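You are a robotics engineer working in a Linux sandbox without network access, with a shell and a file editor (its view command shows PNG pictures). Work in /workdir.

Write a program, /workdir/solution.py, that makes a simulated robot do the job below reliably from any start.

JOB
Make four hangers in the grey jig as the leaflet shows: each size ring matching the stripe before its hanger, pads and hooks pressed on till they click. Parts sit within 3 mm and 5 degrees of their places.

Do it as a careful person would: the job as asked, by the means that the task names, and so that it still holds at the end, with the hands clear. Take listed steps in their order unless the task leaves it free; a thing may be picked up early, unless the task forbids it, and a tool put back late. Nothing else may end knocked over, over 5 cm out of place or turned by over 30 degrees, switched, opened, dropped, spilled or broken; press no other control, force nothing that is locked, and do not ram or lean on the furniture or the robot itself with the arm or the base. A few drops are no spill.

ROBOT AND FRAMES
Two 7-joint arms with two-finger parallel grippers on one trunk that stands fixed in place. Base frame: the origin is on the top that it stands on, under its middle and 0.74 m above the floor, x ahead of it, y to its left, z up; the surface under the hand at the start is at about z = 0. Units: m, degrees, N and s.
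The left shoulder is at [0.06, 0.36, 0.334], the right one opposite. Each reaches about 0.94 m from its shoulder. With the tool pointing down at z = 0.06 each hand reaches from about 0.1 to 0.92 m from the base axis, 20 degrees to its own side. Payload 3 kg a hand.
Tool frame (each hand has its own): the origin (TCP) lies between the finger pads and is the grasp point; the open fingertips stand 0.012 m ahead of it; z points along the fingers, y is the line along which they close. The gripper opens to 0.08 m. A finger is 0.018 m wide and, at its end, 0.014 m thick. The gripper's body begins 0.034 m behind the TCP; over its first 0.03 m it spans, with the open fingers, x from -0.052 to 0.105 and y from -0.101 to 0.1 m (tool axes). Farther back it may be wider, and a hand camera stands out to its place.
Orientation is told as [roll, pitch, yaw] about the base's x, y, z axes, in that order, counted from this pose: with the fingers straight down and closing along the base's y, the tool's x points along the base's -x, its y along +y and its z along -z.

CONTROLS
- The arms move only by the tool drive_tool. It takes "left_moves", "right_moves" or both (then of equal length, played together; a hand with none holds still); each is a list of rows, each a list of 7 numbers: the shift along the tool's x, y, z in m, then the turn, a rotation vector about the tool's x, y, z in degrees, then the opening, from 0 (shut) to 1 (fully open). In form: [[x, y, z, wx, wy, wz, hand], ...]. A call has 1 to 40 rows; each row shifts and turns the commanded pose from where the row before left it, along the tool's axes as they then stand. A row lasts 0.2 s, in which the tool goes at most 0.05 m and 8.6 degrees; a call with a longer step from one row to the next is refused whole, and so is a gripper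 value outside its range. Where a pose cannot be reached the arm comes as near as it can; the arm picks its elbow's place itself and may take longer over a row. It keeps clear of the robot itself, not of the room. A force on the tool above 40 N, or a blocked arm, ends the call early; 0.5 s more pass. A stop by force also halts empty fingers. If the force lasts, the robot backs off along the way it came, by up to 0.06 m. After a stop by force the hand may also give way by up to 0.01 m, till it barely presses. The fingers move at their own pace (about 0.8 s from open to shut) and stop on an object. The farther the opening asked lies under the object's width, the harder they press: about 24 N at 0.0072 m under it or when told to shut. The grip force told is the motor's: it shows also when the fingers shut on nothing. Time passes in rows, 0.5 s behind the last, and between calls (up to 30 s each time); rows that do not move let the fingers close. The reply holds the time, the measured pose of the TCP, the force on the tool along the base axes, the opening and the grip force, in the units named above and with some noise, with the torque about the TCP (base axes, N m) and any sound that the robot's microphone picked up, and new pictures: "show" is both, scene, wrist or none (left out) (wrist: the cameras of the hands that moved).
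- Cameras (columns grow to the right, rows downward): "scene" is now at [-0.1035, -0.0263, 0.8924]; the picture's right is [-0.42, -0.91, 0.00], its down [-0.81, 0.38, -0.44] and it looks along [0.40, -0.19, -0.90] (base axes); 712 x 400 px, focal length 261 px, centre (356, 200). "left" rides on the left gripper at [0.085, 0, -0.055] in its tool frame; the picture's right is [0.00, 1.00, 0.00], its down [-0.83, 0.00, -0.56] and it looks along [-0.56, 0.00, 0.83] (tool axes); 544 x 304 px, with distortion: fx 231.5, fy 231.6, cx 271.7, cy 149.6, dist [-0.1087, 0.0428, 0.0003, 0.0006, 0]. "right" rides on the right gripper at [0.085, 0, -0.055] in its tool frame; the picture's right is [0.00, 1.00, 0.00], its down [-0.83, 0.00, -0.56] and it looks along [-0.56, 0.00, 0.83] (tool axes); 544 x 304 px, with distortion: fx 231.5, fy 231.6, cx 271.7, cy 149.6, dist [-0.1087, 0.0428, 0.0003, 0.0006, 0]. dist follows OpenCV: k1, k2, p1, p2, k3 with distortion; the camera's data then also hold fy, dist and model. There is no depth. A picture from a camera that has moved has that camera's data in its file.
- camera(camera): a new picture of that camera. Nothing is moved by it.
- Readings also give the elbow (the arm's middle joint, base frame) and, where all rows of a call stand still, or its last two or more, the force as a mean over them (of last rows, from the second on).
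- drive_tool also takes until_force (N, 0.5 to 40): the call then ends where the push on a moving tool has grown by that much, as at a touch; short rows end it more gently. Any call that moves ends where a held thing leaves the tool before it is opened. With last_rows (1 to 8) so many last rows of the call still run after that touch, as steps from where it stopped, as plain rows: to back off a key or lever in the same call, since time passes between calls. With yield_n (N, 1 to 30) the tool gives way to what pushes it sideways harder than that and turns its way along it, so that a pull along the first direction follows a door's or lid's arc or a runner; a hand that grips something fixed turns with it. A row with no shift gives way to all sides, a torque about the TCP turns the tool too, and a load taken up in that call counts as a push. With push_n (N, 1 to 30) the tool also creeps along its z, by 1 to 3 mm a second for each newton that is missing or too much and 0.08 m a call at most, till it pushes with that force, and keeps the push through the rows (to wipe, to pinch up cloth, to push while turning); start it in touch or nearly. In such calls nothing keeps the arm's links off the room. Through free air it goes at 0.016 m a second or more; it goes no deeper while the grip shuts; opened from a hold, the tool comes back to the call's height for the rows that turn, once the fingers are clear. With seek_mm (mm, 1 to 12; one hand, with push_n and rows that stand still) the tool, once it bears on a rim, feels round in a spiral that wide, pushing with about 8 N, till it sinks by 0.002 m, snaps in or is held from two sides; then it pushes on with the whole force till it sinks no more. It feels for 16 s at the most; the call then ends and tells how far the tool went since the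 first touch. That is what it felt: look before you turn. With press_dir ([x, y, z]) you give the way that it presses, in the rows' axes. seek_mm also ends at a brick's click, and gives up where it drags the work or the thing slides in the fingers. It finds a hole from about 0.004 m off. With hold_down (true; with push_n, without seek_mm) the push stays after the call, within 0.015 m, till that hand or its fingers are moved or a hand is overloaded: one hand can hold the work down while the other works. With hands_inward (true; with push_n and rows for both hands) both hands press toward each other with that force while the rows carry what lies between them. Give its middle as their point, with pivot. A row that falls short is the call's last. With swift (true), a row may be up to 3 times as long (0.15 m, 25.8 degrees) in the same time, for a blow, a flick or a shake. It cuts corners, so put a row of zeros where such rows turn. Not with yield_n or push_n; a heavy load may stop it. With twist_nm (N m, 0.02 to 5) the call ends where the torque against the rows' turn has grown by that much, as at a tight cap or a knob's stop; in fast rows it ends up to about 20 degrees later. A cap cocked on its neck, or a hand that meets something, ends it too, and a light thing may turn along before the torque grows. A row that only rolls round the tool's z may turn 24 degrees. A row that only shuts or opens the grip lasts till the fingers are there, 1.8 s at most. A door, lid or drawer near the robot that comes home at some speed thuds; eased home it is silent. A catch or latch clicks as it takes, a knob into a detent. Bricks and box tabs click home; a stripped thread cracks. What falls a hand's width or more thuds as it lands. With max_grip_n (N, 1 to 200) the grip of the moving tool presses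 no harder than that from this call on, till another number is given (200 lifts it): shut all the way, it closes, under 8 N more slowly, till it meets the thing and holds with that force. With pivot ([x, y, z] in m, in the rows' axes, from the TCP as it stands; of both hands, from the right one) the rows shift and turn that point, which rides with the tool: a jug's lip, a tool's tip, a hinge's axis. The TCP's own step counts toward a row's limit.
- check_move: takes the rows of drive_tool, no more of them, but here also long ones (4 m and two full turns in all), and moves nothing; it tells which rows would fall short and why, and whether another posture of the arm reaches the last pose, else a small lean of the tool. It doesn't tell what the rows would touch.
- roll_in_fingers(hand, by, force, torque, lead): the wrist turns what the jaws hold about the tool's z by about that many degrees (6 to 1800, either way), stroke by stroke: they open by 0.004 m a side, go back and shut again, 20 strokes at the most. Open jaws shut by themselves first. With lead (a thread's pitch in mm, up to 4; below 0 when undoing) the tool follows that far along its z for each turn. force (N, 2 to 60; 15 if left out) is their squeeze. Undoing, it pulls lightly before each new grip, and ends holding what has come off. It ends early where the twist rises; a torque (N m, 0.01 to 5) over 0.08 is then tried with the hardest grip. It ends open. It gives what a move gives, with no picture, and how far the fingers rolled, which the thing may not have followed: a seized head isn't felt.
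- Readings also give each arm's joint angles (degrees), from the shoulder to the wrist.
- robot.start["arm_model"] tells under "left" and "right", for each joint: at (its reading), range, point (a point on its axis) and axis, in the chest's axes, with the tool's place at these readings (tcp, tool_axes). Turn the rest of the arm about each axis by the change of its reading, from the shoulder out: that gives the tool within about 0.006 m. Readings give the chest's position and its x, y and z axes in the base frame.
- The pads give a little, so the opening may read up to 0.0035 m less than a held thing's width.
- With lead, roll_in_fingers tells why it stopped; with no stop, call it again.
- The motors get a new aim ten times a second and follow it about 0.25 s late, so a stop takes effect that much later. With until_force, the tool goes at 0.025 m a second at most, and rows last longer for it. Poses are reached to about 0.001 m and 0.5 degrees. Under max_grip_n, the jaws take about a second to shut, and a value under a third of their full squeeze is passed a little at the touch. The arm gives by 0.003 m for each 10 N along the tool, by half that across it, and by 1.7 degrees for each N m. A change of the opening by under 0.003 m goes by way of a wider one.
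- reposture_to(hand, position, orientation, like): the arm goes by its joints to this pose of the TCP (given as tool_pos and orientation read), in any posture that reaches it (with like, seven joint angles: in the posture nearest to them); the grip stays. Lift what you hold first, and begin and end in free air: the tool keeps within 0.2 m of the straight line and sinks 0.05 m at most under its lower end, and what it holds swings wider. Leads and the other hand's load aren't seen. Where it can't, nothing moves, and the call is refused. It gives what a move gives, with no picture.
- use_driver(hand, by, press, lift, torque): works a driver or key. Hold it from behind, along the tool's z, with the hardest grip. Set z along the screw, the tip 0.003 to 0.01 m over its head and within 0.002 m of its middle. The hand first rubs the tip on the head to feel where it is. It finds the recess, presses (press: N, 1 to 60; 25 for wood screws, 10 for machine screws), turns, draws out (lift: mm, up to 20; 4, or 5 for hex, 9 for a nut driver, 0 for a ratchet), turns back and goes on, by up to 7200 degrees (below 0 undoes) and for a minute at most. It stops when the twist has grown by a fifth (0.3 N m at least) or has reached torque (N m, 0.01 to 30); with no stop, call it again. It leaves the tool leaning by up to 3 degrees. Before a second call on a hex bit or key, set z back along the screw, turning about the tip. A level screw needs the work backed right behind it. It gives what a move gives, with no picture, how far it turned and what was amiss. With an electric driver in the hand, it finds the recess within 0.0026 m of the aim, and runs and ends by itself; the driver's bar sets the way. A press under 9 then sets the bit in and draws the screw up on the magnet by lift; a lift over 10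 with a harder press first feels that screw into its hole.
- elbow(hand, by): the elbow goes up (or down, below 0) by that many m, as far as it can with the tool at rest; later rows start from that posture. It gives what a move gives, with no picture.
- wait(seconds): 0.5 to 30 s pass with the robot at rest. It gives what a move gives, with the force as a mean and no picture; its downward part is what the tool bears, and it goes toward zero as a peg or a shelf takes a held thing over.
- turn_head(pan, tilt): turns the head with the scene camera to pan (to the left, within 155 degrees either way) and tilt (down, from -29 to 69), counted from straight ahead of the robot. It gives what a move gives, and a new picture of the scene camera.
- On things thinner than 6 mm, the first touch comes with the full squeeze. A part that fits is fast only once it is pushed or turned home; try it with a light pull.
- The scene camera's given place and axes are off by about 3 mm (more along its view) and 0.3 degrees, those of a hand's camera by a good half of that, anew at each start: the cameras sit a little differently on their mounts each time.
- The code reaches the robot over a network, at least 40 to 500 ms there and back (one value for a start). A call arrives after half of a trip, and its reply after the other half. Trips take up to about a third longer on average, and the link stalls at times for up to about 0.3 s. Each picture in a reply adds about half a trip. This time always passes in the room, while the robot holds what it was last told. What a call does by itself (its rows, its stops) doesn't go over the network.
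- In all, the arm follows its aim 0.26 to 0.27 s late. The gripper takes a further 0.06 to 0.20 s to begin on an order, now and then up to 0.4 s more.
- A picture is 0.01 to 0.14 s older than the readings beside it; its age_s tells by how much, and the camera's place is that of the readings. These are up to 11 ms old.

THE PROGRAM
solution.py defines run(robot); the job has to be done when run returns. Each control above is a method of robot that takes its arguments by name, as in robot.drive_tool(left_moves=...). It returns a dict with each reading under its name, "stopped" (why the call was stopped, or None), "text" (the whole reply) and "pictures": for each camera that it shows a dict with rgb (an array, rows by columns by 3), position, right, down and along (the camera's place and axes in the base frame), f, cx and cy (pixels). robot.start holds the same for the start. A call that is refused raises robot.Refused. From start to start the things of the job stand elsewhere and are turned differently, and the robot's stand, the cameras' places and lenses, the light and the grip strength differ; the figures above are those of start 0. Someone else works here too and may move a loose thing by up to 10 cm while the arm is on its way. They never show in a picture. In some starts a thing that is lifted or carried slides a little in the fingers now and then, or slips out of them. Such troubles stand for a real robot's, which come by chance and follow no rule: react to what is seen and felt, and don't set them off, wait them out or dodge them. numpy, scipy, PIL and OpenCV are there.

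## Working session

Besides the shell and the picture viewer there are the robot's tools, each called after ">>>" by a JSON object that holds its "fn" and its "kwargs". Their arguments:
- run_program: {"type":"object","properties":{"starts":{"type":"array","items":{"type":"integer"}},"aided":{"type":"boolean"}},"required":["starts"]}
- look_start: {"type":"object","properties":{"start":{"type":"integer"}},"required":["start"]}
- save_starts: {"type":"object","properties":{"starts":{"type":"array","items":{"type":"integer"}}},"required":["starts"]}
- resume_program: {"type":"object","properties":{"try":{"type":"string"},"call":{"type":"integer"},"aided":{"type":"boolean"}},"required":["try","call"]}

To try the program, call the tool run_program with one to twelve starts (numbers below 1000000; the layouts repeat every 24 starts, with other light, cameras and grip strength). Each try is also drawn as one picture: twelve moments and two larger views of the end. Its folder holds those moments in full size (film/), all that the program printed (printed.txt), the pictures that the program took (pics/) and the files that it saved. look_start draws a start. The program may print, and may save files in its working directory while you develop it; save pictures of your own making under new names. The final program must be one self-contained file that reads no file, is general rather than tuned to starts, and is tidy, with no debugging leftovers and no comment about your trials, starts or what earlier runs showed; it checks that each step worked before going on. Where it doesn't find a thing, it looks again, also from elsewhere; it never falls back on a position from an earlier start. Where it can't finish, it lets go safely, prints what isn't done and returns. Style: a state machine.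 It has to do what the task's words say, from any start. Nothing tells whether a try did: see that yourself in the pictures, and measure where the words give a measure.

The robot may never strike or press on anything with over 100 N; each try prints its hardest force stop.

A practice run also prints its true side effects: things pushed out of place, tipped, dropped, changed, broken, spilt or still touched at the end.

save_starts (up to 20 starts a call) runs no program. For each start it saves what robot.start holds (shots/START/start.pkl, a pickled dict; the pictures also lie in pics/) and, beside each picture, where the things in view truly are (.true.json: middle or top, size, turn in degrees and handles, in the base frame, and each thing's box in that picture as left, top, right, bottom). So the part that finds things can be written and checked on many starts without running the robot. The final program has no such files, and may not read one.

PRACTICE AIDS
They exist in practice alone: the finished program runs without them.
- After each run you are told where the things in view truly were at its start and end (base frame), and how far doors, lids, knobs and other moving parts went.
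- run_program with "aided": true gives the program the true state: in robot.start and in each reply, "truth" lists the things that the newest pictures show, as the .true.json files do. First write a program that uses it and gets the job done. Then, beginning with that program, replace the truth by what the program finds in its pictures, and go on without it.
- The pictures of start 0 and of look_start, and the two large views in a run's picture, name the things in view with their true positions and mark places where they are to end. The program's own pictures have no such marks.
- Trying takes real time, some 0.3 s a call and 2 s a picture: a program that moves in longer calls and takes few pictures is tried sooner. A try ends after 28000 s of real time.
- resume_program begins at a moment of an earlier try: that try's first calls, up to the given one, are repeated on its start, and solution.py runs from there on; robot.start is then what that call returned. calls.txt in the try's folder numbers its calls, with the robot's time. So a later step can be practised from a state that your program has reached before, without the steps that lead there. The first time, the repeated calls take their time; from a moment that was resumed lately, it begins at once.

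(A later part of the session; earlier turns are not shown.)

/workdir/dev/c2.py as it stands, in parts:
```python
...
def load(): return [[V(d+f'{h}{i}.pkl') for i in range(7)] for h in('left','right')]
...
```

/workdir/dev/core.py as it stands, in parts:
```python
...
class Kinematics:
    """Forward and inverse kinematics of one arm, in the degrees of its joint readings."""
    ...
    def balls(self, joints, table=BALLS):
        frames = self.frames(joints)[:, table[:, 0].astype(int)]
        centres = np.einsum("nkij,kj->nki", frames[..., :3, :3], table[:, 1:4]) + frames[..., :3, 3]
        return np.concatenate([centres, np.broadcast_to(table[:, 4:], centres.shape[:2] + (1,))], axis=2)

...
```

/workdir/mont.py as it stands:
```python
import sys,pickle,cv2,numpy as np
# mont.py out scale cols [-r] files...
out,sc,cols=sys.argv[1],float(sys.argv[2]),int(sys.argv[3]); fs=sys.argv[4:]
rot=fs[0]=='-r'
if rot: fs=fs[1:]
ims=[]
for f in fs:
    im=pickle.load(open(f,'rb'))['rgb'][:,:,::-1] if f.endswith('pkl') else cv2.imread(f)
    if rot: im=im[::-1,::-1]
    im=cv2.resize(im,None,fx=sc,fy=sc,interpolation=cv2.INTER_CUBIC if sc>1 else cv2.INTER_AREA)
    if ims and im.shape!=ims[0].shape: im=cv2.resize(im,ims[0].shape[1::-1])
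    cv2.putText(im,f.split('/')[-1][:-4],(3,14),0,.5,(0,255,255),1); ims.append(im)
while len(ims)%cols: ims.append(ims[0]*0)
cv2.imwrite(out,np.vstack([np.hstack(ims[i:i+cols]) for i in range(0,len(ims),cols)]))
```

>>> {"fn": "run_program", "kwargs": {"starts": [5], "aided": true}}

```text
start 5: the program ran to its end; ended at 60 s after 21 calls; force stops 2, the hardest at 40 N; side effects: none; picture: runs/008_start5/film.png
truly, at the start (base frame, m): white hanger body middle [0.302, 0.345, 0.051], turned -90.0 degrees; yellow size ring middle [0.487, 0.355, 0.01], turned -90.0 degrees; white hanger body middle [0.346, 0.345, 0.051], turned -90.0 degrees; white hanger body middle [0.39, 0.345, 0.051], turned -90.0 degrees; white hanger body middle [0.434, 0.345, 0.051], turned -90.0 degrees; blue size ring middle [0.243, 0.243, 0.014], turned 93.0 degrees; grey shoulder pad middle [0.359, -0.193, 0.017], turned 66.0 degrees; grey shoulder pad middle [0.281, -0.475, 0.009], turned 37.0 degrees; black swivel hook middle [0.083, -0.04, 0.035], turned 130.0 degrees; grey shoulder pad middle [0.25, -0.338, 0.017], turned -3.0 degrees; grey shoulder pad middle [0.15, -0.164, 0.009], turned 52.0 degrees; black swivel hook middle [0.467, -0.233, 0.035], turned -28.0 degrees; grey shoulder pad middle [0.35, -0.323, 0.017], turned -10.0 degrees; black swivel hook middle [0.425, -0.476, 0.035], turned -53.0 degrees; grey shoulder pad middle [0.338, -0.384, 0.017], turned -110.0 degrees; grey shoulder pad middle [0.202, -0.259, 0.012], turned 66.0 degrees
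truly, at the end (base frame, m): white hanger body middle [0.302, 0.345, 0.051], turned -90.0 degrees; yellow size ring middle [0.487, 0.355, 0.01], turned -90.0 degrees; white hanger body middle [0.39, 0.345, 0.051], turned -90.0 degrees; white hanger body middle [0.434, 0.345, 0.051], turned -90.0 degrees; grey shoulder pad middle [0.359, -0.193, 0.017], turned 66.0 degrees; black swivel hook middle [0.467, -0.233, 0.035], turned -28.0 degrees; grey shoulder pad middle [0.35, -0.323, 0.017], turned -10.0 degrees; black swivel hook middle [0.425, -0.476, 0.035], turned -53.0 degrees; grey shoulder pad middle [0.338, -0.384, 0.017], turned -110.0 degrees; grey hanger jig middle [0.335, 0.04, 0.012], turned -90.0 degrees; hanger leaflet middle [0.585, 0.04, 0.133], turned -90.0 degrees; board of hooks and pads middle [0.33, -0.265, 0.01], turned -90.0 degrees; board of hanger bodies middle [0.345, 0.345, 0.008], turned -90.0 degrees; green shorts middle [0.596, -0.288, 0.037], its own corners (two of the hem, then the upper outer ends) [[0.558, -0.264, 0.001], [0.577, -0.35, 0.002], [0.627, -0.311, 0.002], [0.642, -0.263, 0.001]], the middle of its top edge [0.688, -0.281, 0.006], 24% lying open
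  28.7 141.8   6.5  47.2 -41. ] err [ 0.6  0.  -0.7 -0.  -0.2  0.   0.2] [ 0.  -0.2  0. ] dq 5.0 len 0.01 dt 1.3 real 1.1 0.0 0.0 None {'hardest press of base, trunk or arm so far': '99 N', 'stops so far': '2, the hardest at 40 N'}
right [  31.4  -10.9   21.8  143.3    5.5   47.  -131. ] err [ 3.3  0.3 -3.4  0.1 -0.8 -0.3  0.6] [ 0.2  0.4 -0.5] dq 90.0 len 0.01 dt 3.1 real 1.4 0.0 0.0 None {'hardest press of base, trunk or arm so far': '99 N', 'stops so far': '2, the hardest at 40 N'}
right [ 31.4 -10.9  21.8 143.3   5.5  47.   79. ] err [-0.5  0.   0.4 -0.  -0.   0.  -0.3] [-0.1 -0.1 -0.2] dq 209.0 len 0.0 dt 6.0 real 2.6 0.0 0.0 None {'hardest press of base, trunk or arm so far': '99 N', 'stops so far': '2, the hardest at 40 N'}
none
right [  2.4 -42.2 -49.4 168.4 -41.5  50.4  -9. ] err [-1.6  1.1  1.8  0.2  1.9 -0.9 -1.2] [-0.7 -0.2 -0.1] dq 88.0 len 0.65 dt 3.2 real 1.7 0.141 0.0 None {'hardest press of base, trunk or arm so far': '99 N', 'stops so far': '2, the hardest at 40 N'}
right [  61.8  -88.4  -71.   172.7  -45.5  107.4 -121. ] err [-0.9  2.2  1.1  0.2  0.9 -1.7 -1.6] [0.  0.2 0.3] dq 111.0 len 0.26 dt 3.7 real 1.5 0.036 0.0 None {'hardest press of base, trunk or arm so far': '99 N', 'stops so far': '2, the hardest at 40 N'}
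right [ 57.2   9.3  -3.7 119.4   0.8  51.3 -37. ] err [ 1.1  0.1 -1.2 -0.2  0.5  0.2 -0.4] [-0.2  0.1  0.1] dq 96.0 len 0.65 dt 3.9 real 1.8 0.186 0.0 None {'hardest press of base, trunk or arm so far': '99 N', 'stops so far': '2, the hardest at 40 N'}
right [-53.4 -29.5  -3.6 161.   -2.4  48.5  35. ] err [ 0.5  0.1 -0.6 -0.2 -0.5  0.3  0.4] [-0.3 -0.3 -0.2] dq 112.0 len 0.92 dt 4.2 real 1.6 0.214 0.0 None {'hardest press of base, trunk or arm so far': '99 N', 'stops so far': '2, the hardest at 40 N'}
right [  0 -35   0 115   0 100   0] err [-0.1 -0.2  0.2  0.1 -0.1 -0.1  0. ] [-0.4 -0.1  0.5] dq 53.0 len 0.5 dt 2.6 real 1.3 0.08 0.0 None {'hardest press of base, trunk or arm so far': '99 N', 'stops so far': '2, the hardest at 40 N'}
left [ 41.4 -10.4  11.8 143.3   2.9  46.9 -39. ] err [-1.4 -0.   1.4 -0.   0.2 -0.2 -0.1] [-0.2 -0.6  0.1] dq 51.0 len 0.38 dt 2.3 real 0.9 0.042 0.0 None {'hardest press of base, trunk or arm so far': '99 N', 'stops so far': '2, the hardest at 40 N'}
left [ 82.  -11.5 -28.8 143.2  -7.7  47.  -31. ] err [-3.1  0.2  3.   0.1  0.8 -0.2 -0.6] [0.1 0.7 0.2] dq 42.0 len 0.01 dt 2.2 real 0.8 0.0 0.0 None {'hardest press of base, trunk or arm so far': '99 N', 'stops so far': '2, the hardest at 40 N'}
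```

```bash
cd /workdir && head -c 2500 runs/008_start5/printed.txt; cat runs/008_start5/calls.txt | cut -c1-200 | head -12; ls runs/008_start5/pics; python mont.py v/a.png 1 2 $(ls runs/008_start5/pics/*scene.png | tail -6)
```

```text
left [  0 -35   0 115   0 100   0] err [  9.9  14.6   2.6   7.3   0.4 -22.5  12. ] [ 100.9  -99.  -127.1] dq 41.0 len 0.36 dt 1.5 real 0.7 0.038 0.0 stopped (left hand): the force on the tool passed its limit at 40 N (the readings are from after the stop); the commanded pose is now the measured one {'the left wrist leant on something, up to 126 N': '', 'hardest press of base, trunk or arm so far': '99 N', 'stops so far': '1, the hardest at 40 N'}
right [  0 -35   0 115   0 100   0] err [  2.4  11.9   0.6   9.5   0.4 -21.6   2.7] [  94.    24.2 -126.3] dq 49.0 len 0.36 dt 2.0 real 0.8 0.036 0.0 stopped (right hand): the force on the tool passed its limit at 40 N (the readings are from after the stop); the commanded pose is now the measured one {'the right wrist leant on something, up to 124 N': '', 'hardest press of base, trunk or arm so far': '99 N', 'stops so far': '2, the hardest at 40 N'}
right [  2.2 -19.5   6.7 150.3   6.7  83.    5. ] err [ 0.6  0.1 -0.4 -0.1 -0.3 -0.   0.4] [-0.1  0.4 -0.3] dq 26.0 len 0.27 dt 2.0 real 0.9 0.02 0.0 None {'the right wrist leant on something, up to 7 N': '', 'hardest press of base, trunk or arm so far': '99 N', 'stops so far': '2, the hardest at 40 N'}
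right [ 31.4 -10.9  21.8 143.3   5.5  47.  -41. ] err [-1.6 -0.1  1.6 -0.1  0.2  0.1 -0.3] [-0.1  0.1  0.1] dq 46.0 len 0.31 dt 2.2 real 0.9 0.039 0.009 None {'hardest press of base, trunk or arm so far': '99 N', 'stops so far': '2, the hardest at 40 N'}
right [ 25.2 -10.   28.7 141.8   6.5  47.2 -41. ] err [ 0.6  0.  -0.7 -0.  -0.2  0.   0.2] [ 0.  -0.2  0. ] dq 5.0 len 0.01 dt 1.3 real 1.1 0.0 0.0 None {'hardest press of base, trunk or arm so far': '99 N', 'stops so far': '2, the hardest at 40 N'}
right [  31.4  -10.9   21.8  143.3    5.5   47.  -131. ] err [ 3.3  0.3 -3.4  0.1 -0.8 -0.3  0.6] [ 0.2  0.4 -0.5] dq 90.0 len 0.01 dt 3.1 real 1.4 0.0 0.0 None {'hardest press of base, trunk or arm so far': '99 N', 'stops so far': '2, the hardest at 40 N'}
right [ 31.4 -10.9  21.8 143.3   5.5  47.   79. ] err [-0.5  0.   0.4 -0.  -0.   0.  -0.3] [-0.1 -0.1 -0.2] dq 209.0 len 0.0 dt 6.0 real 2.6 0.0 0.0 None {'hardest press of base, trunk or arm so far': '99 N', 'stops so far': '2, the hardest at 40 N'}
none
right [  2.4 -42.2 -49.4 168.4 -41.5  50.4  -9. ] err [-1.6  1.1  1.8  0.2  1.9 -0.9 -1.2] [-0.7 -0.2 -0.1] dq 88.0 len 0.65 dt 3.2 real 1.7 0.141 0.0 None {'hardest press of base, trunk or arm so far': '99 N', 'stops so far': '2, the hardest at 40 N'}
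right [  61.8  -881 1.5 s reposture_to
2 3.5 s reposture_to
3 4.8 s turn_head
4 7.0 s turn_head
5 9.4 s turn_head
6 12.5 s turn_head
7 16.5 s turn_head
8 21.3 s turn_head
9 22.9 s wait
10 24.9 s reposture_to
11 27.1 s reposture_to
12 28.4 s reposture_to
000_left.json
000_left.png
000_right.json
000_right.png
000_scene.json
000_scene.png
003_scene.json
003_scene.png
004_scene.json
004_scene.png
005_scene.json
005_scene.png
006_scene.json
006_scene.png
007_scene.json
007_scene.png
008_scene.json
008_scene.png
```

View /workdir/v/a.png

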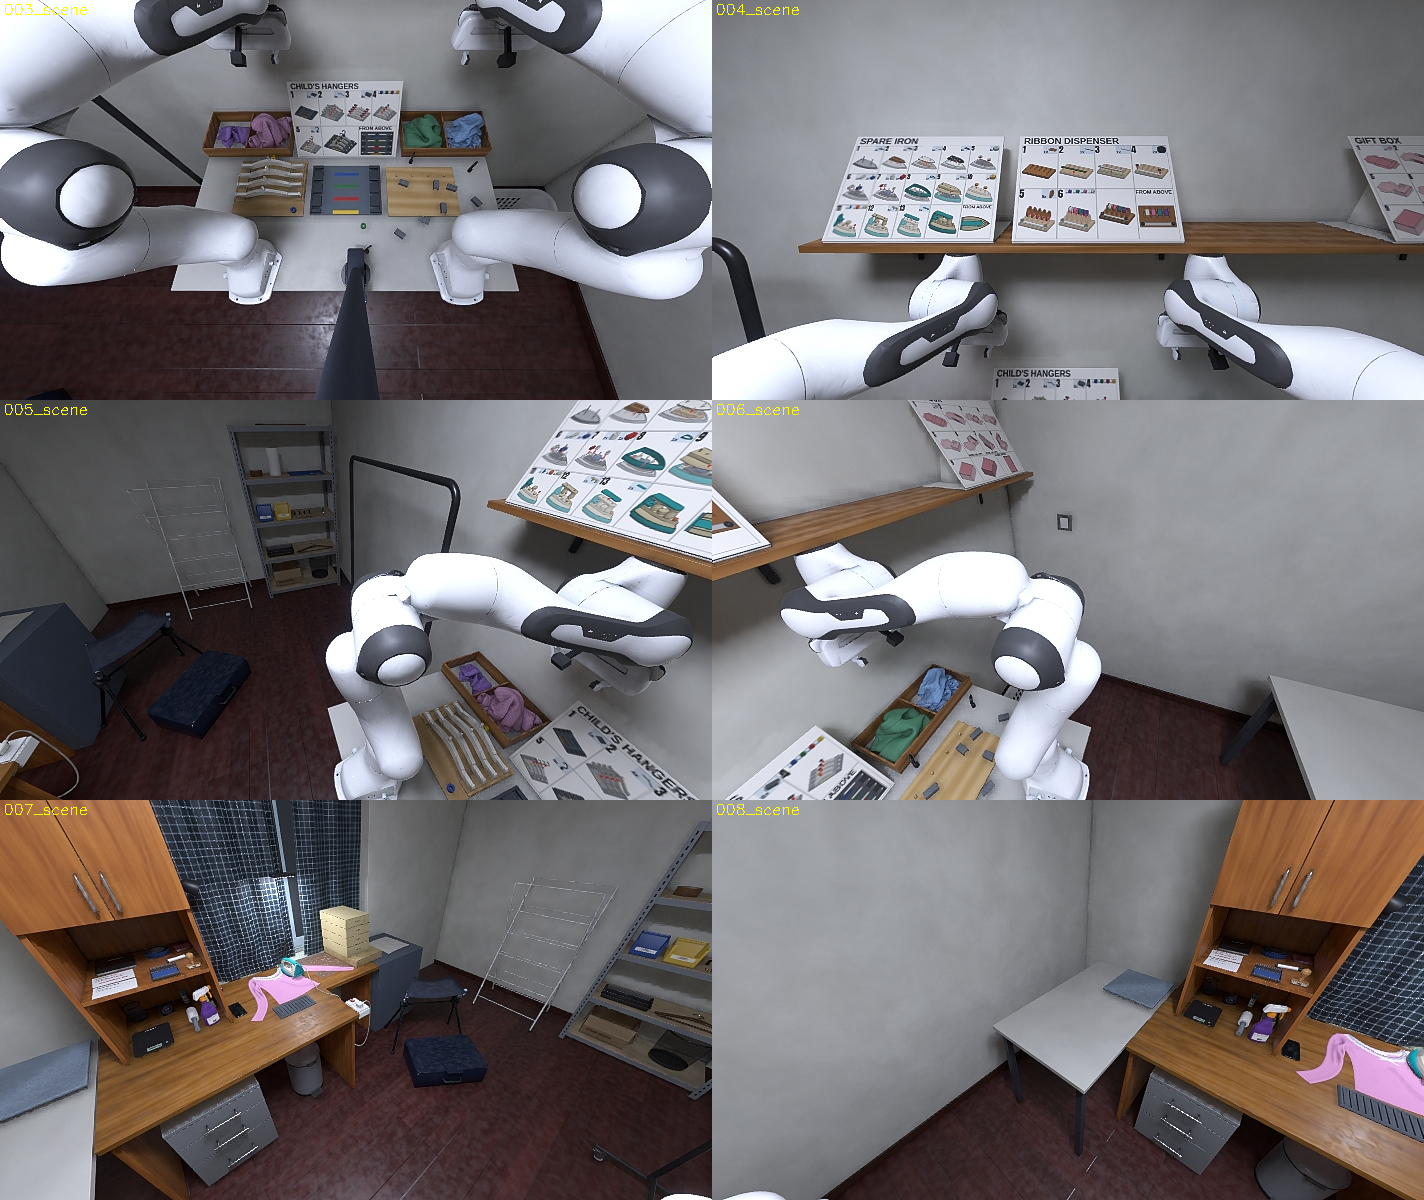

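```bash
cd /workdir && cat > dev/c7.py <<'E'
from core import *
import json,pickle
np.set_printoptions(precision=3,suppress=True,linewidth=160)
def ray(n,u,v):
    d=json.load(open(f'../runs/008_start5/pics/00{n}_scene.json'))
    return np.array(d['position']),np.array(d['along'])+np.array(d['right'])*(u-d['cx'])/d['f']+np.array(d['down'])*(v-d['cy'])/d['f']
def on(n,u,v,ax,val):
    p,r=ray(n,u,v); return p+r*(val-p[ax])/r[ax]
print('wall',on(3,160,193,2,-.74),on(3,520,193,2,-.74),'right wall',on(6,1150-712,708-400,2,-.74),on(6,1220-712,736-400,2,-.74))
wx=on(3,160,193,2,-.74)[0]
b=on(4,1250-712,223,0,wx);print('shelf back',b); f=on(4,1250-712,243,2,b[2]); print('front',f,on(4,1250-712,253,0,f[0]),on(4,800-712,243,2,b[2]))
print('bracket',on(4,1162-712,258,2,b[2]-.03),on(4,1376-712,260,2,b[2]-.03),on(4,920-712,260,2,b[2]-.03))
st=pickle.load(open('../shots/5/start.pkl','rb'))
print(Kinematics('left',st).balls(np.array([9.9,-20.4,2.6,122.3,0.4,77.5,12]))[0,14:19])
print(Kinematics('right',st).balls(np.array([2.4,-23.1,0.6,124.5,0.4,78.4,2.7]))[0,14:19])
for x in (.9,.8,.7,.6): print('rail',on(5,458,90,0,x),on(5,425,235,0,x),on(3,195,180,0,x))
for s in range(0,24,3):
    st=pickle.load(open(f'../shots/{s}/start.pkl','rb'))
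    for h in('left','right'): print(s,Kinematics(h,st).balls(np.array(st[h+'_joint angles']))[0,16:18].ravel())
E
cd dev; python c7.py; cd ..; cat > solution.py <<'E'
def run(robot):
    robot.turn_head(pan=25,tilt=25)
    robot.turn_head(pan=-25,tilt=25)
E
```

```text
wall [ 0.683  1.466 -0.74 ] [ 0.682 -1.226 -0.74 ] right wall [-0.356 -1.227 -0.74 ] [-0.812 -1.181 -0.74 ]
shelf back [ 0.683 -0.583  0.763]
front [ 0.5   -0.448  0.763] [ 0.5   -0.451  0.737] [0.5   0.659 0.763]
bracket [ 0.479 -0.225  0.733] [ 0.467 -0.723  0.733] [0.468 0.347 0.733]
[[0.427 0.351 0.661 0.055]
 [0.411 0.278 0.66  0.055]
 [0.496 0.259 0.691 0.054]
 [0.497 0.26  0.631 0.05 ]
 [0.498 0.26  0.584 0.048]]
[[ 0.401 -0.266  0.662  0.055]
 [ 0.404 -0.341  0.662  0.055]
 [ 0.492 -0.336  0.692  0.054]
 [ 0.492 -0.336  0.632  0.05 ]
 [ 0.492 -0.336  0.585  0.048]]
rail [0.9   1.249 0.66 ] [ 0.9    1.254 -0.44 ] [ 0.9    1.381 -0.935]
rail [0.8   1.136 0.686] [ 0.8    1.141 -0.307] [ 0.8    1.243 -0.752]
rail [0.7   1.023 0.712] [ 0.7    1.027 -0.174] [ 0.7    1.105 -0.57 ]
rail [0.6   0.909 0.739] [ 0.6    0.913 -0.041] [ 0.6    0.967 -0.388]
0 [ 0.558 -0.076  0.561  0.054  0.558 -0.076  0.501  0.05 ]
0 [ 0.399 -0.54   0.507  0.054  0.399 -0.54   0.447  0.05 ]
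3 [ 0.537 -0.018  0.549  0.054  0.537 -0.018  0.489  0.05 ]
3 [ 0.425 -0.526  0.587  0.054  0.425 -0.526  0.527  0.05 ]
6 [ 0.564 -0.     0.532  0.054  0.564 -0.     0.472  0.05 ]
6 [ 0.396 -0.394  0.548  0.054  0.396 -0.394  0.488  0.05 ]
9 [0.537 0.404 0.499 0.054 0.537 0.404 0.439 0.05 ]
9 [ 0.594 -0.181  0.485  0.054  0.594 -0.181  0.425  0.05 ]
12 [0.59  0.229 0.571 0.054 0.59  0.229 0.511 0.05 ]
12 [ 0.616 -0.213  0.5    0.054  0.616 -0.213  0.44   0.05 ]
15 [0.524 0.301 0.505 0.054 0.524 0.301 0.445 0.05 ]
15 [ 0.465 -0.141  0.583  0.054  0.465 -0.141  0.523  0.05 ]
18 [0.372 0.397 0.493 0.054 0.372 0.397 0.433 0.05 ]
18 [ 0.6   -0.022  0.516  0.054  0.6   -0.022  0.456  0.05 ]
21 [0.516 0.337 0.508 0.054 0.516 0.337 0.448 0.05 ]
21 [ 0.629 -0.18   0.584  0.054  0.629 -0.18   0.524  0.05 ]
```

>>> {"fn": "run_program", "kwargs": {"starts": [0,1,8,15], "aided": true}}

```text
start 0: the program ran to its end; ended at 3 s after 2 calls; force stops 0; side effects: none; picture: runs/009_start0/film.png
truly, at the start (base frame, m): white hanger body middle [0.302, 0.145, 0.051], turned -90.0 degrees; yellow size ring middle [0.199, 0.141, 0.006], turned -90.0 degrees; white hanger body middle [0.346, 0.145, 0.051], turned -90.0 degrees; red size ring middle [0.167, 0.002, 0.006], turned 124.0 degrees; white hanger body middle [0.39, 0.145, 0.051], turned -90.0 degrees; green size ring middle [0.211, 0.271, 0.01], turned 31.0 degrees; white hanger body middle [0.434, 0.145, 0.051], turned -90.0 degrees; blue size ring middle [0.25, 0.04, 0.014], turned 93.0 degrees; grey shoulder pad middle [0.178, -0.25, 0.009], turned -15.0 degrees; black swivel hook middle [0.312, -0.342, 0.043], turned 19.0 degrees; grey shoulder pad middle [0.284, -0.695, 0.009],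 turned 0.0 degrees; grey shoulder pad middle [0.164, -0.144, 0.009], turned -17.0 degrees; black swivel hook middle [0.39, -0.68, 0.035], turned -46.0 degrees; grey shoulder pad middle [0.356, -0.498, 0.017], turned 60.0 degrees; grey shoulder pad middle [0.182, -0.312, 0.009], turned 52.0 degrees; grey shoulder pad middle [0.312, -0.413, 0.017], turned -44.0 degrees
truly, at the end (base frame, m): black swivel hook middle [0.312, -0.342, 0.043], turned 19.0 degrees; black swivel hook middle [0.39, -0.68, 0.035], turned -46.0 degrees; grey shoulder pad middle [0.356, -0.498, 0.017], turned 60.0 degrees; grey shoulder pad middle [0.312, -0.413, 0.017], turned -44.0 degrees; grey shoulder pad middle [0.433, -0.546, 0.017], turned 72.0 degrees; black swivel hook middle [0.475, -0.468, 0.035], turned 112.0 degrees; hanger leaflet middle [0.585, -0.16, 0.133], turned -90.0 degrees; board of hooks and pads middle [0.33, -0.465, 0.01], turned -90.0 degrees; green shorts middle [0.596, -0.488, 0.037], its own corners (two of the hem, then the upper outer ends) [[0.558, -0.464, 0.001], [0.577, -0.55, 0.002], [0.627, -0.511, 0.002], [0.642, -0.463, 0.001]], the middle of its top edge [0.688, -0.481, 0.006], 24% lying open; small blue lace top middle [0.595, -0.676, 0.032], its own corners (two of the hem, then the upper outer ends) [[0.515, -0.683, 0.006], [0.529, -0.632, 0.001], [0.601, -0.596, 0.041], [0.671, -0.681, 0.001]], the middle of its top edge [0.608, -0.634, 0.059], 13% lying open; small pink lace top middle [0.601, 0.177, 0.031], its own corners (two of the hem, then the upper outer ends) [[0.617, 0.251, 0.01], [0.666, 0.085, 0.002], [0.597, 0.152, 0.001], [0.583, 0.173, 0.001]], the middle of its top edge [0.662, 0.147, 0.002], 15% lying open; grey hanger jig middle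 [0.335, -0.16, 0.012], turned -90.0 degrees; board of hanger bodies middle [0.345, 0.145, 0.008], turned -90.0 degrees

start 1: the program ran to its end; ended at 3 s after 2 calls; force stops 0; side effects: none; picture: runs/009_start1/film.png
truly, at the start (base frame, m): white hanger body middle [0.302, 0.445, 0.051], turned -90.0 degrees; white hanger body middle [0.346, 0.445, 0.051], turned -90.0 degrees; white hanger body middle [0.39, 0.445, 0.051], turned -90.0 degrees; green size ring middle [0.152, 0.143, 0.006], turned 102.0 degrees; white hanger body middle [0.434, 0.445, 0.051], turned -90.0 degrees; blue size ring middle [0.296, 0.604, 0.006], turned 8.0 degrees; grey shoulder pad middle [0.357, -0.172, 0.017], turned 29.0 degrees; grey shoulder pad middle [0.453, -0.253, 0.014], turned 12.0 degrees; black swivel hook middle [0.333, -0.352, 0.035], turned -165.0 degrees; grey shoulder pad middle [0.316, -0.091, 0.017], turned -17.0 degrees; grey shoulder pad middle [0.189, -0.125, 0.009], turned 71.0 degrees; black swivel hook middle [0.305, -0.256, 0.043], turned -112.0 degrees; grey shoulder pad middle [0.17, -0.047, 0.009], turned -124.0 degrees; grey shoulder pad middle [0.455, -0.039, 0.011], turned -101.0 degrees; black swivel hook middle [0.381, -0.252, 0.043], turned 85.0 degrees; grey shoulder pad middle [0.438, -0.129, 0.017], turned -40.0 degrees
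truly, at the end (base frame, m): white hanger body middle [0.434, 0.445, 0.051], turned -90.0 degrees; grey shoulder pad middle [0.453, -0.253, 0.014], turned 12.0 degrees; grey shoulder pad middle [0.455, -0.039, 0.011], turned -101.0 degrees; grey shoulder pad middle [0.438, -0.129, 0.017], turned -40.0 degrees; small pink lace top middle [0.601, 0.477, 0.031], its own corners (two of the hem, then the upper outer ends) [[0.617, 0.551, 0.01], [0.666, 0.385, 0.002], [0.597, 0.452, 0.001], [0.583, 0.473, 0.001]], the middle of its top edge [0.662, 0.447, 0.002], 15% lying open; hanger leaflet middle [0.582, 0.161, 0.133], turned -90.0 degrees; green shorts middle [0.596, -0.188, 0.037], its own corners (two of the hem, then the upper outer ends) [[0.558, -0.164, 0.001], [0.577, -0.25, 0.002], [0.627, -0.211, 0.002], [0.642, -0.163, 0.001]], the middle of its top edge [0.688, -0.181, 0.006], 24% lying open; board of hanger bodies middle [0.345, 0.445, 0.008], turned -90.0 degrees; purple sock middle [0.596, 0.608, 0.019], its own corners (two of the hem, then the upper outer ends) [[0.542, 0.577, 0.003], [0.648, 0.626, 0.001], [0.613, 0.642, 0.002], [0.601, 0.643, 0.007]], the middle of its top edge [0.616, 0.62, 0.051], 38% lying open; board of hooks and pads middle [0.33, -0.165, 0.01], turned -90.0 degrees; grey hanger jig middle [0.335, 0.14, 0.012], turned -90.0 degrees; purple sock middle [0.603, 0.677, 0.016], its own corners (two of the hem, then the upper outer ends) [[0.537, 0.662, 0.003], [0.621, 0.711, 0.009], [0.589, 0.726, 0.002], [0.635, 0.716, 0.019]], the middle of its top edge [0.636, 0.663, 0.015], 40% lying open; small blue lace top middle [0.595, -0.376, 0.032], its own corners (two of the hem, then the upper outer ends) [[0.515, -0.383, 0.006], [0.529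, -0.332, 0.001], [0.601, -0.296, 0.041], [0.671, -0.381, 0.001]], the middle of its top edge [0.607, -0.334, 0.059], 13% lying open

start 8: the program ran to its end; ended at 3 s after 2 calls; force stops 0; side effects: none; picture: runs/009_start8/film.png
truly, at the start (base frame, m): white hanger body middle [0.304, 0.244, 0.051], turned -90.0 degrees; yellow size ring middle [0.253, 0.343, 0.014], turned 127.0 degrees; white hanger body middle [0.348, 0.245, 0.051], turned -90.0 degrees; red size ring middle [0.265, 0.423, 0.006], turned 124.0 degrees; white hanger body middle [0.392, 0.245, 0.051], turned -90.0 degrees; green size ring middle [0.185, -0.067, 0.006], turned -59.0 degrees; white hanger body middle [0.436, 0.245, 0.051], turned -90.0 degrees; blue size ring middle [0.175, 0.059, 0.006], turned 8.0 degrees; grey shoulder pad middle [0.363, -0.432, 0.017], turned 16.0 degrees; grey shoulder pad middle [0.472, -0.526, 0.009], turned -20.0 degrees; black swivel hook middle [0.465, -0.373, 0.033], turned -30.0 degrees; grey shoulder pad middle [0.276, -0.246, 0.017], turned -49.0 degrees; grey shoulder pad middle [0.135, -0.116, 0.009], turned 66.0 degrees; black swivel hook middle [0.366, -0.551, 0.016], turned 160.0 degrees; grey shoulder pad middle [0.243, -0.49, 0.017], turned -112.0 degrees; black swivel hook middle [0.471, -0.296, 0.035], turned -127.0 degrees
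truly, at the end (base frame, m): white hanger body middle [0.436, 0.245, 0.051], turned -90.0 degrees; grey shoulder pad middle [0.363, -0.432, 0.017], turned 16.0 degrees; grey shoulder pad middle [0.472, -0.526, 0.009], turned -20.0 degrees; black swivel hook middle [0.465, -0.373, 0.033], turned -30.0 degrees; black swivel hook middle [0.366, -0.551, 0.016], turned 160.0 degrees; black swivel hook middle [0.471, -0.296, 0.035], turned -127.0 degrees; grey shoulder pad middle [0.358, -0.576, 0.009], turned 29.0 degrees; black swivel hook middle [0.431, -0.447, 0.043], turned -90.0 degrees; hanger leaflet middle [0.584, -0.047, 0.133], turned -90.0 degrees; board of hooks and pads middle [0.33, -0.365, 0.01], turned -90.0 degrees; green shorts middle [0.596, -0.388, 0.037], its own corners (two of the hem, then the upper outer ends) [[0.558, -0.364, 0.001], [0.577, -0.45, 0.002], [0.627, -0.412, 0.002], [0.642, -0.363, 0.001]], the middle of its top edge [0.688, -0.382, 0.006], 24% lying open; small pink lace top middle [0.602, 0.277, 0.031], its own corners (two of the hem, then the upper outer ends) [[0.618, 0.35, 0.01], [0.666, 0.185, 0.002], [0.597, 0.252, 0.001], [0.583, 0.273, 0.001]], the middle of its top edge [0.662, 0.247, 0.002], 15% lying open; grey hanger jig middle [0.335, -0.06, 0.012], turned -90.0 degrees; board of hanger bodies middle [0.347, 0.245, 0.008], turned -90.0 degrees; small blue lace top middle [0.594, -0.576, 0.032], its own corners (two of the hem, then the upper outer ends) [[0.515, -0.583, 0.006], [0.529, -0.532, 0.001], [0.6, -0.496, 0.041], [0.671, -0.582, 0.001]], the middle of its top edge [0.607, -0.534, 0.059], 13% lying open

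start 15: the program ran to its end; ended at 3 s after 2 calls; force stops 0; side effects: none; picture: runs/009_start15/film.png
truly, at the start (base frame, m): white hanger body middle [0.292, 0.453, 0.051], turned -88.0 degrees; white hanger body middle [0.336, 0.454, 0.051], turned -88.0 degrees; red size ring middle [0.218, 0.378, 0.014], turned -113.0 degrees; white hanger body middle [0.38, 0.456, 0.051], turned -88.0 degrees; green size ring middle [0.328, 0.634, 0.006], turned -128.0 degrees; white hanger body middle [0.424, 0.458, 0.051], turned -88.0 degrees; blue size ring middle [0.236, 0.319, 0.014], turned -75.0 degrees; grey shoulder pad middle [0.34, -0.071, 0.017], turned -177.0 degrees; grey shoulder pad middle [0.405, -0.31, 0.016], turned 112.0 degrees; black swivel hook middle [0.162, -0.03, 0.035], turned 140.0 degrees; grey shoulder pad middle [0.174, 0.043, 0.009], turned 125.0 degrees; grey shoulder pad middle [0.457, -0.309, 0.012], turned 121.0 degrees; black swivel hook middle [0.181, -0.202, 0.006], turned -106.0 degrees; grey shoulder pad middle [0.222, -0.13, 0.017], turned -165.0 degrees; grey shoulder pad middle [0.254, -0.188, 0.017], turned 180.0 degrees; black swivel hook middle [0.281, -0.395, 0.035], turned 50.0 degrees
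truly, at the end (base frame, m): white hanger body middle [0.424, 0.458, 0.051], turned -88.0 degrees; grey shoulder pad middle [0.405, -0.31, 0.016], turned 112.0 degrees; grey shoulder pad middle [0.457, -0.309, 0.012], turned 121.0 degrees; black swivel hook middle [0.281, -0.395, 0.035], turned 50.0 degrees; grey shoulder pad middle [0.449, -0.229, 0.012], turned -78.0 degrees; grey shoulder pad middle [0.366, -0.211, 0.017], turned 96.0 degrees; hanger leaflet middle [0.585, 0.14, 0.133], turned -90.0 degrees; small pink lace top middle [0.601, 0.477, 0.031], its own corners (two of the hem, then the upper outer ends) [[0.617, 0.551, 0.01], [0.666, 0.385, 0.002], [0.597, 0.452, 0.001], [0.583, 0.473, 0.001]], the middle of its top edge [0.662, 0.447, 0.002], 15% lying open; green shorts middle [0.596, -0.188, 0.037], its own corners (two of the hem, then the upper outer ends) [[0.558, -0.164, 0.001], [0.577, -0.25, 0.002], [0.627, -0.211, 0.002], [0.642, -0.163, 0.001]], the middle of its top edge [0.688, -0.181, 0.006], 24% lying open; board of hanger bodies middle [0.335, 0.454, 0.008], turned -88.0 degrees; grey hanger jig middle [0.335, 0.14, 0.012], turned -90.0 degrees; board of hooks and pads middle [0.33, -0.165, 0.01], turned -90.0 degrees; purple sock middle [0.596, 0.608, 0.019], its own corners (two of the hem, then the upper outer ends) [[0.542, 0.577, 0.003], [0.648, 0.626, 0.001], [0.613, 0.642, 0.002], [0.601, 0.643, 0.007]], the middle of its top edge [0.616, 0.62, 0.051], 38% lying open; small blue lace top middle [0.595, -0.376, 0.032], its own corners (two of the hem, then the upper outer ends) [[0.515, -0.383, 0.006], [0.529, -0.332, 0.001], [0.601, -0.296, 0.041], [0.671, -0.381, 0.001]], the middle of its top edge [0.607, -0.334, 0.059], 13%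 lying open
```

```bash
cd /workdir; python mont.py v/a.png .5 4 runs/009_start*/pics/00[12]_scene.png; ls runs/009_start0
```

```text
calls.txt
film
film.png
pics
printed.txt
solution.py
```

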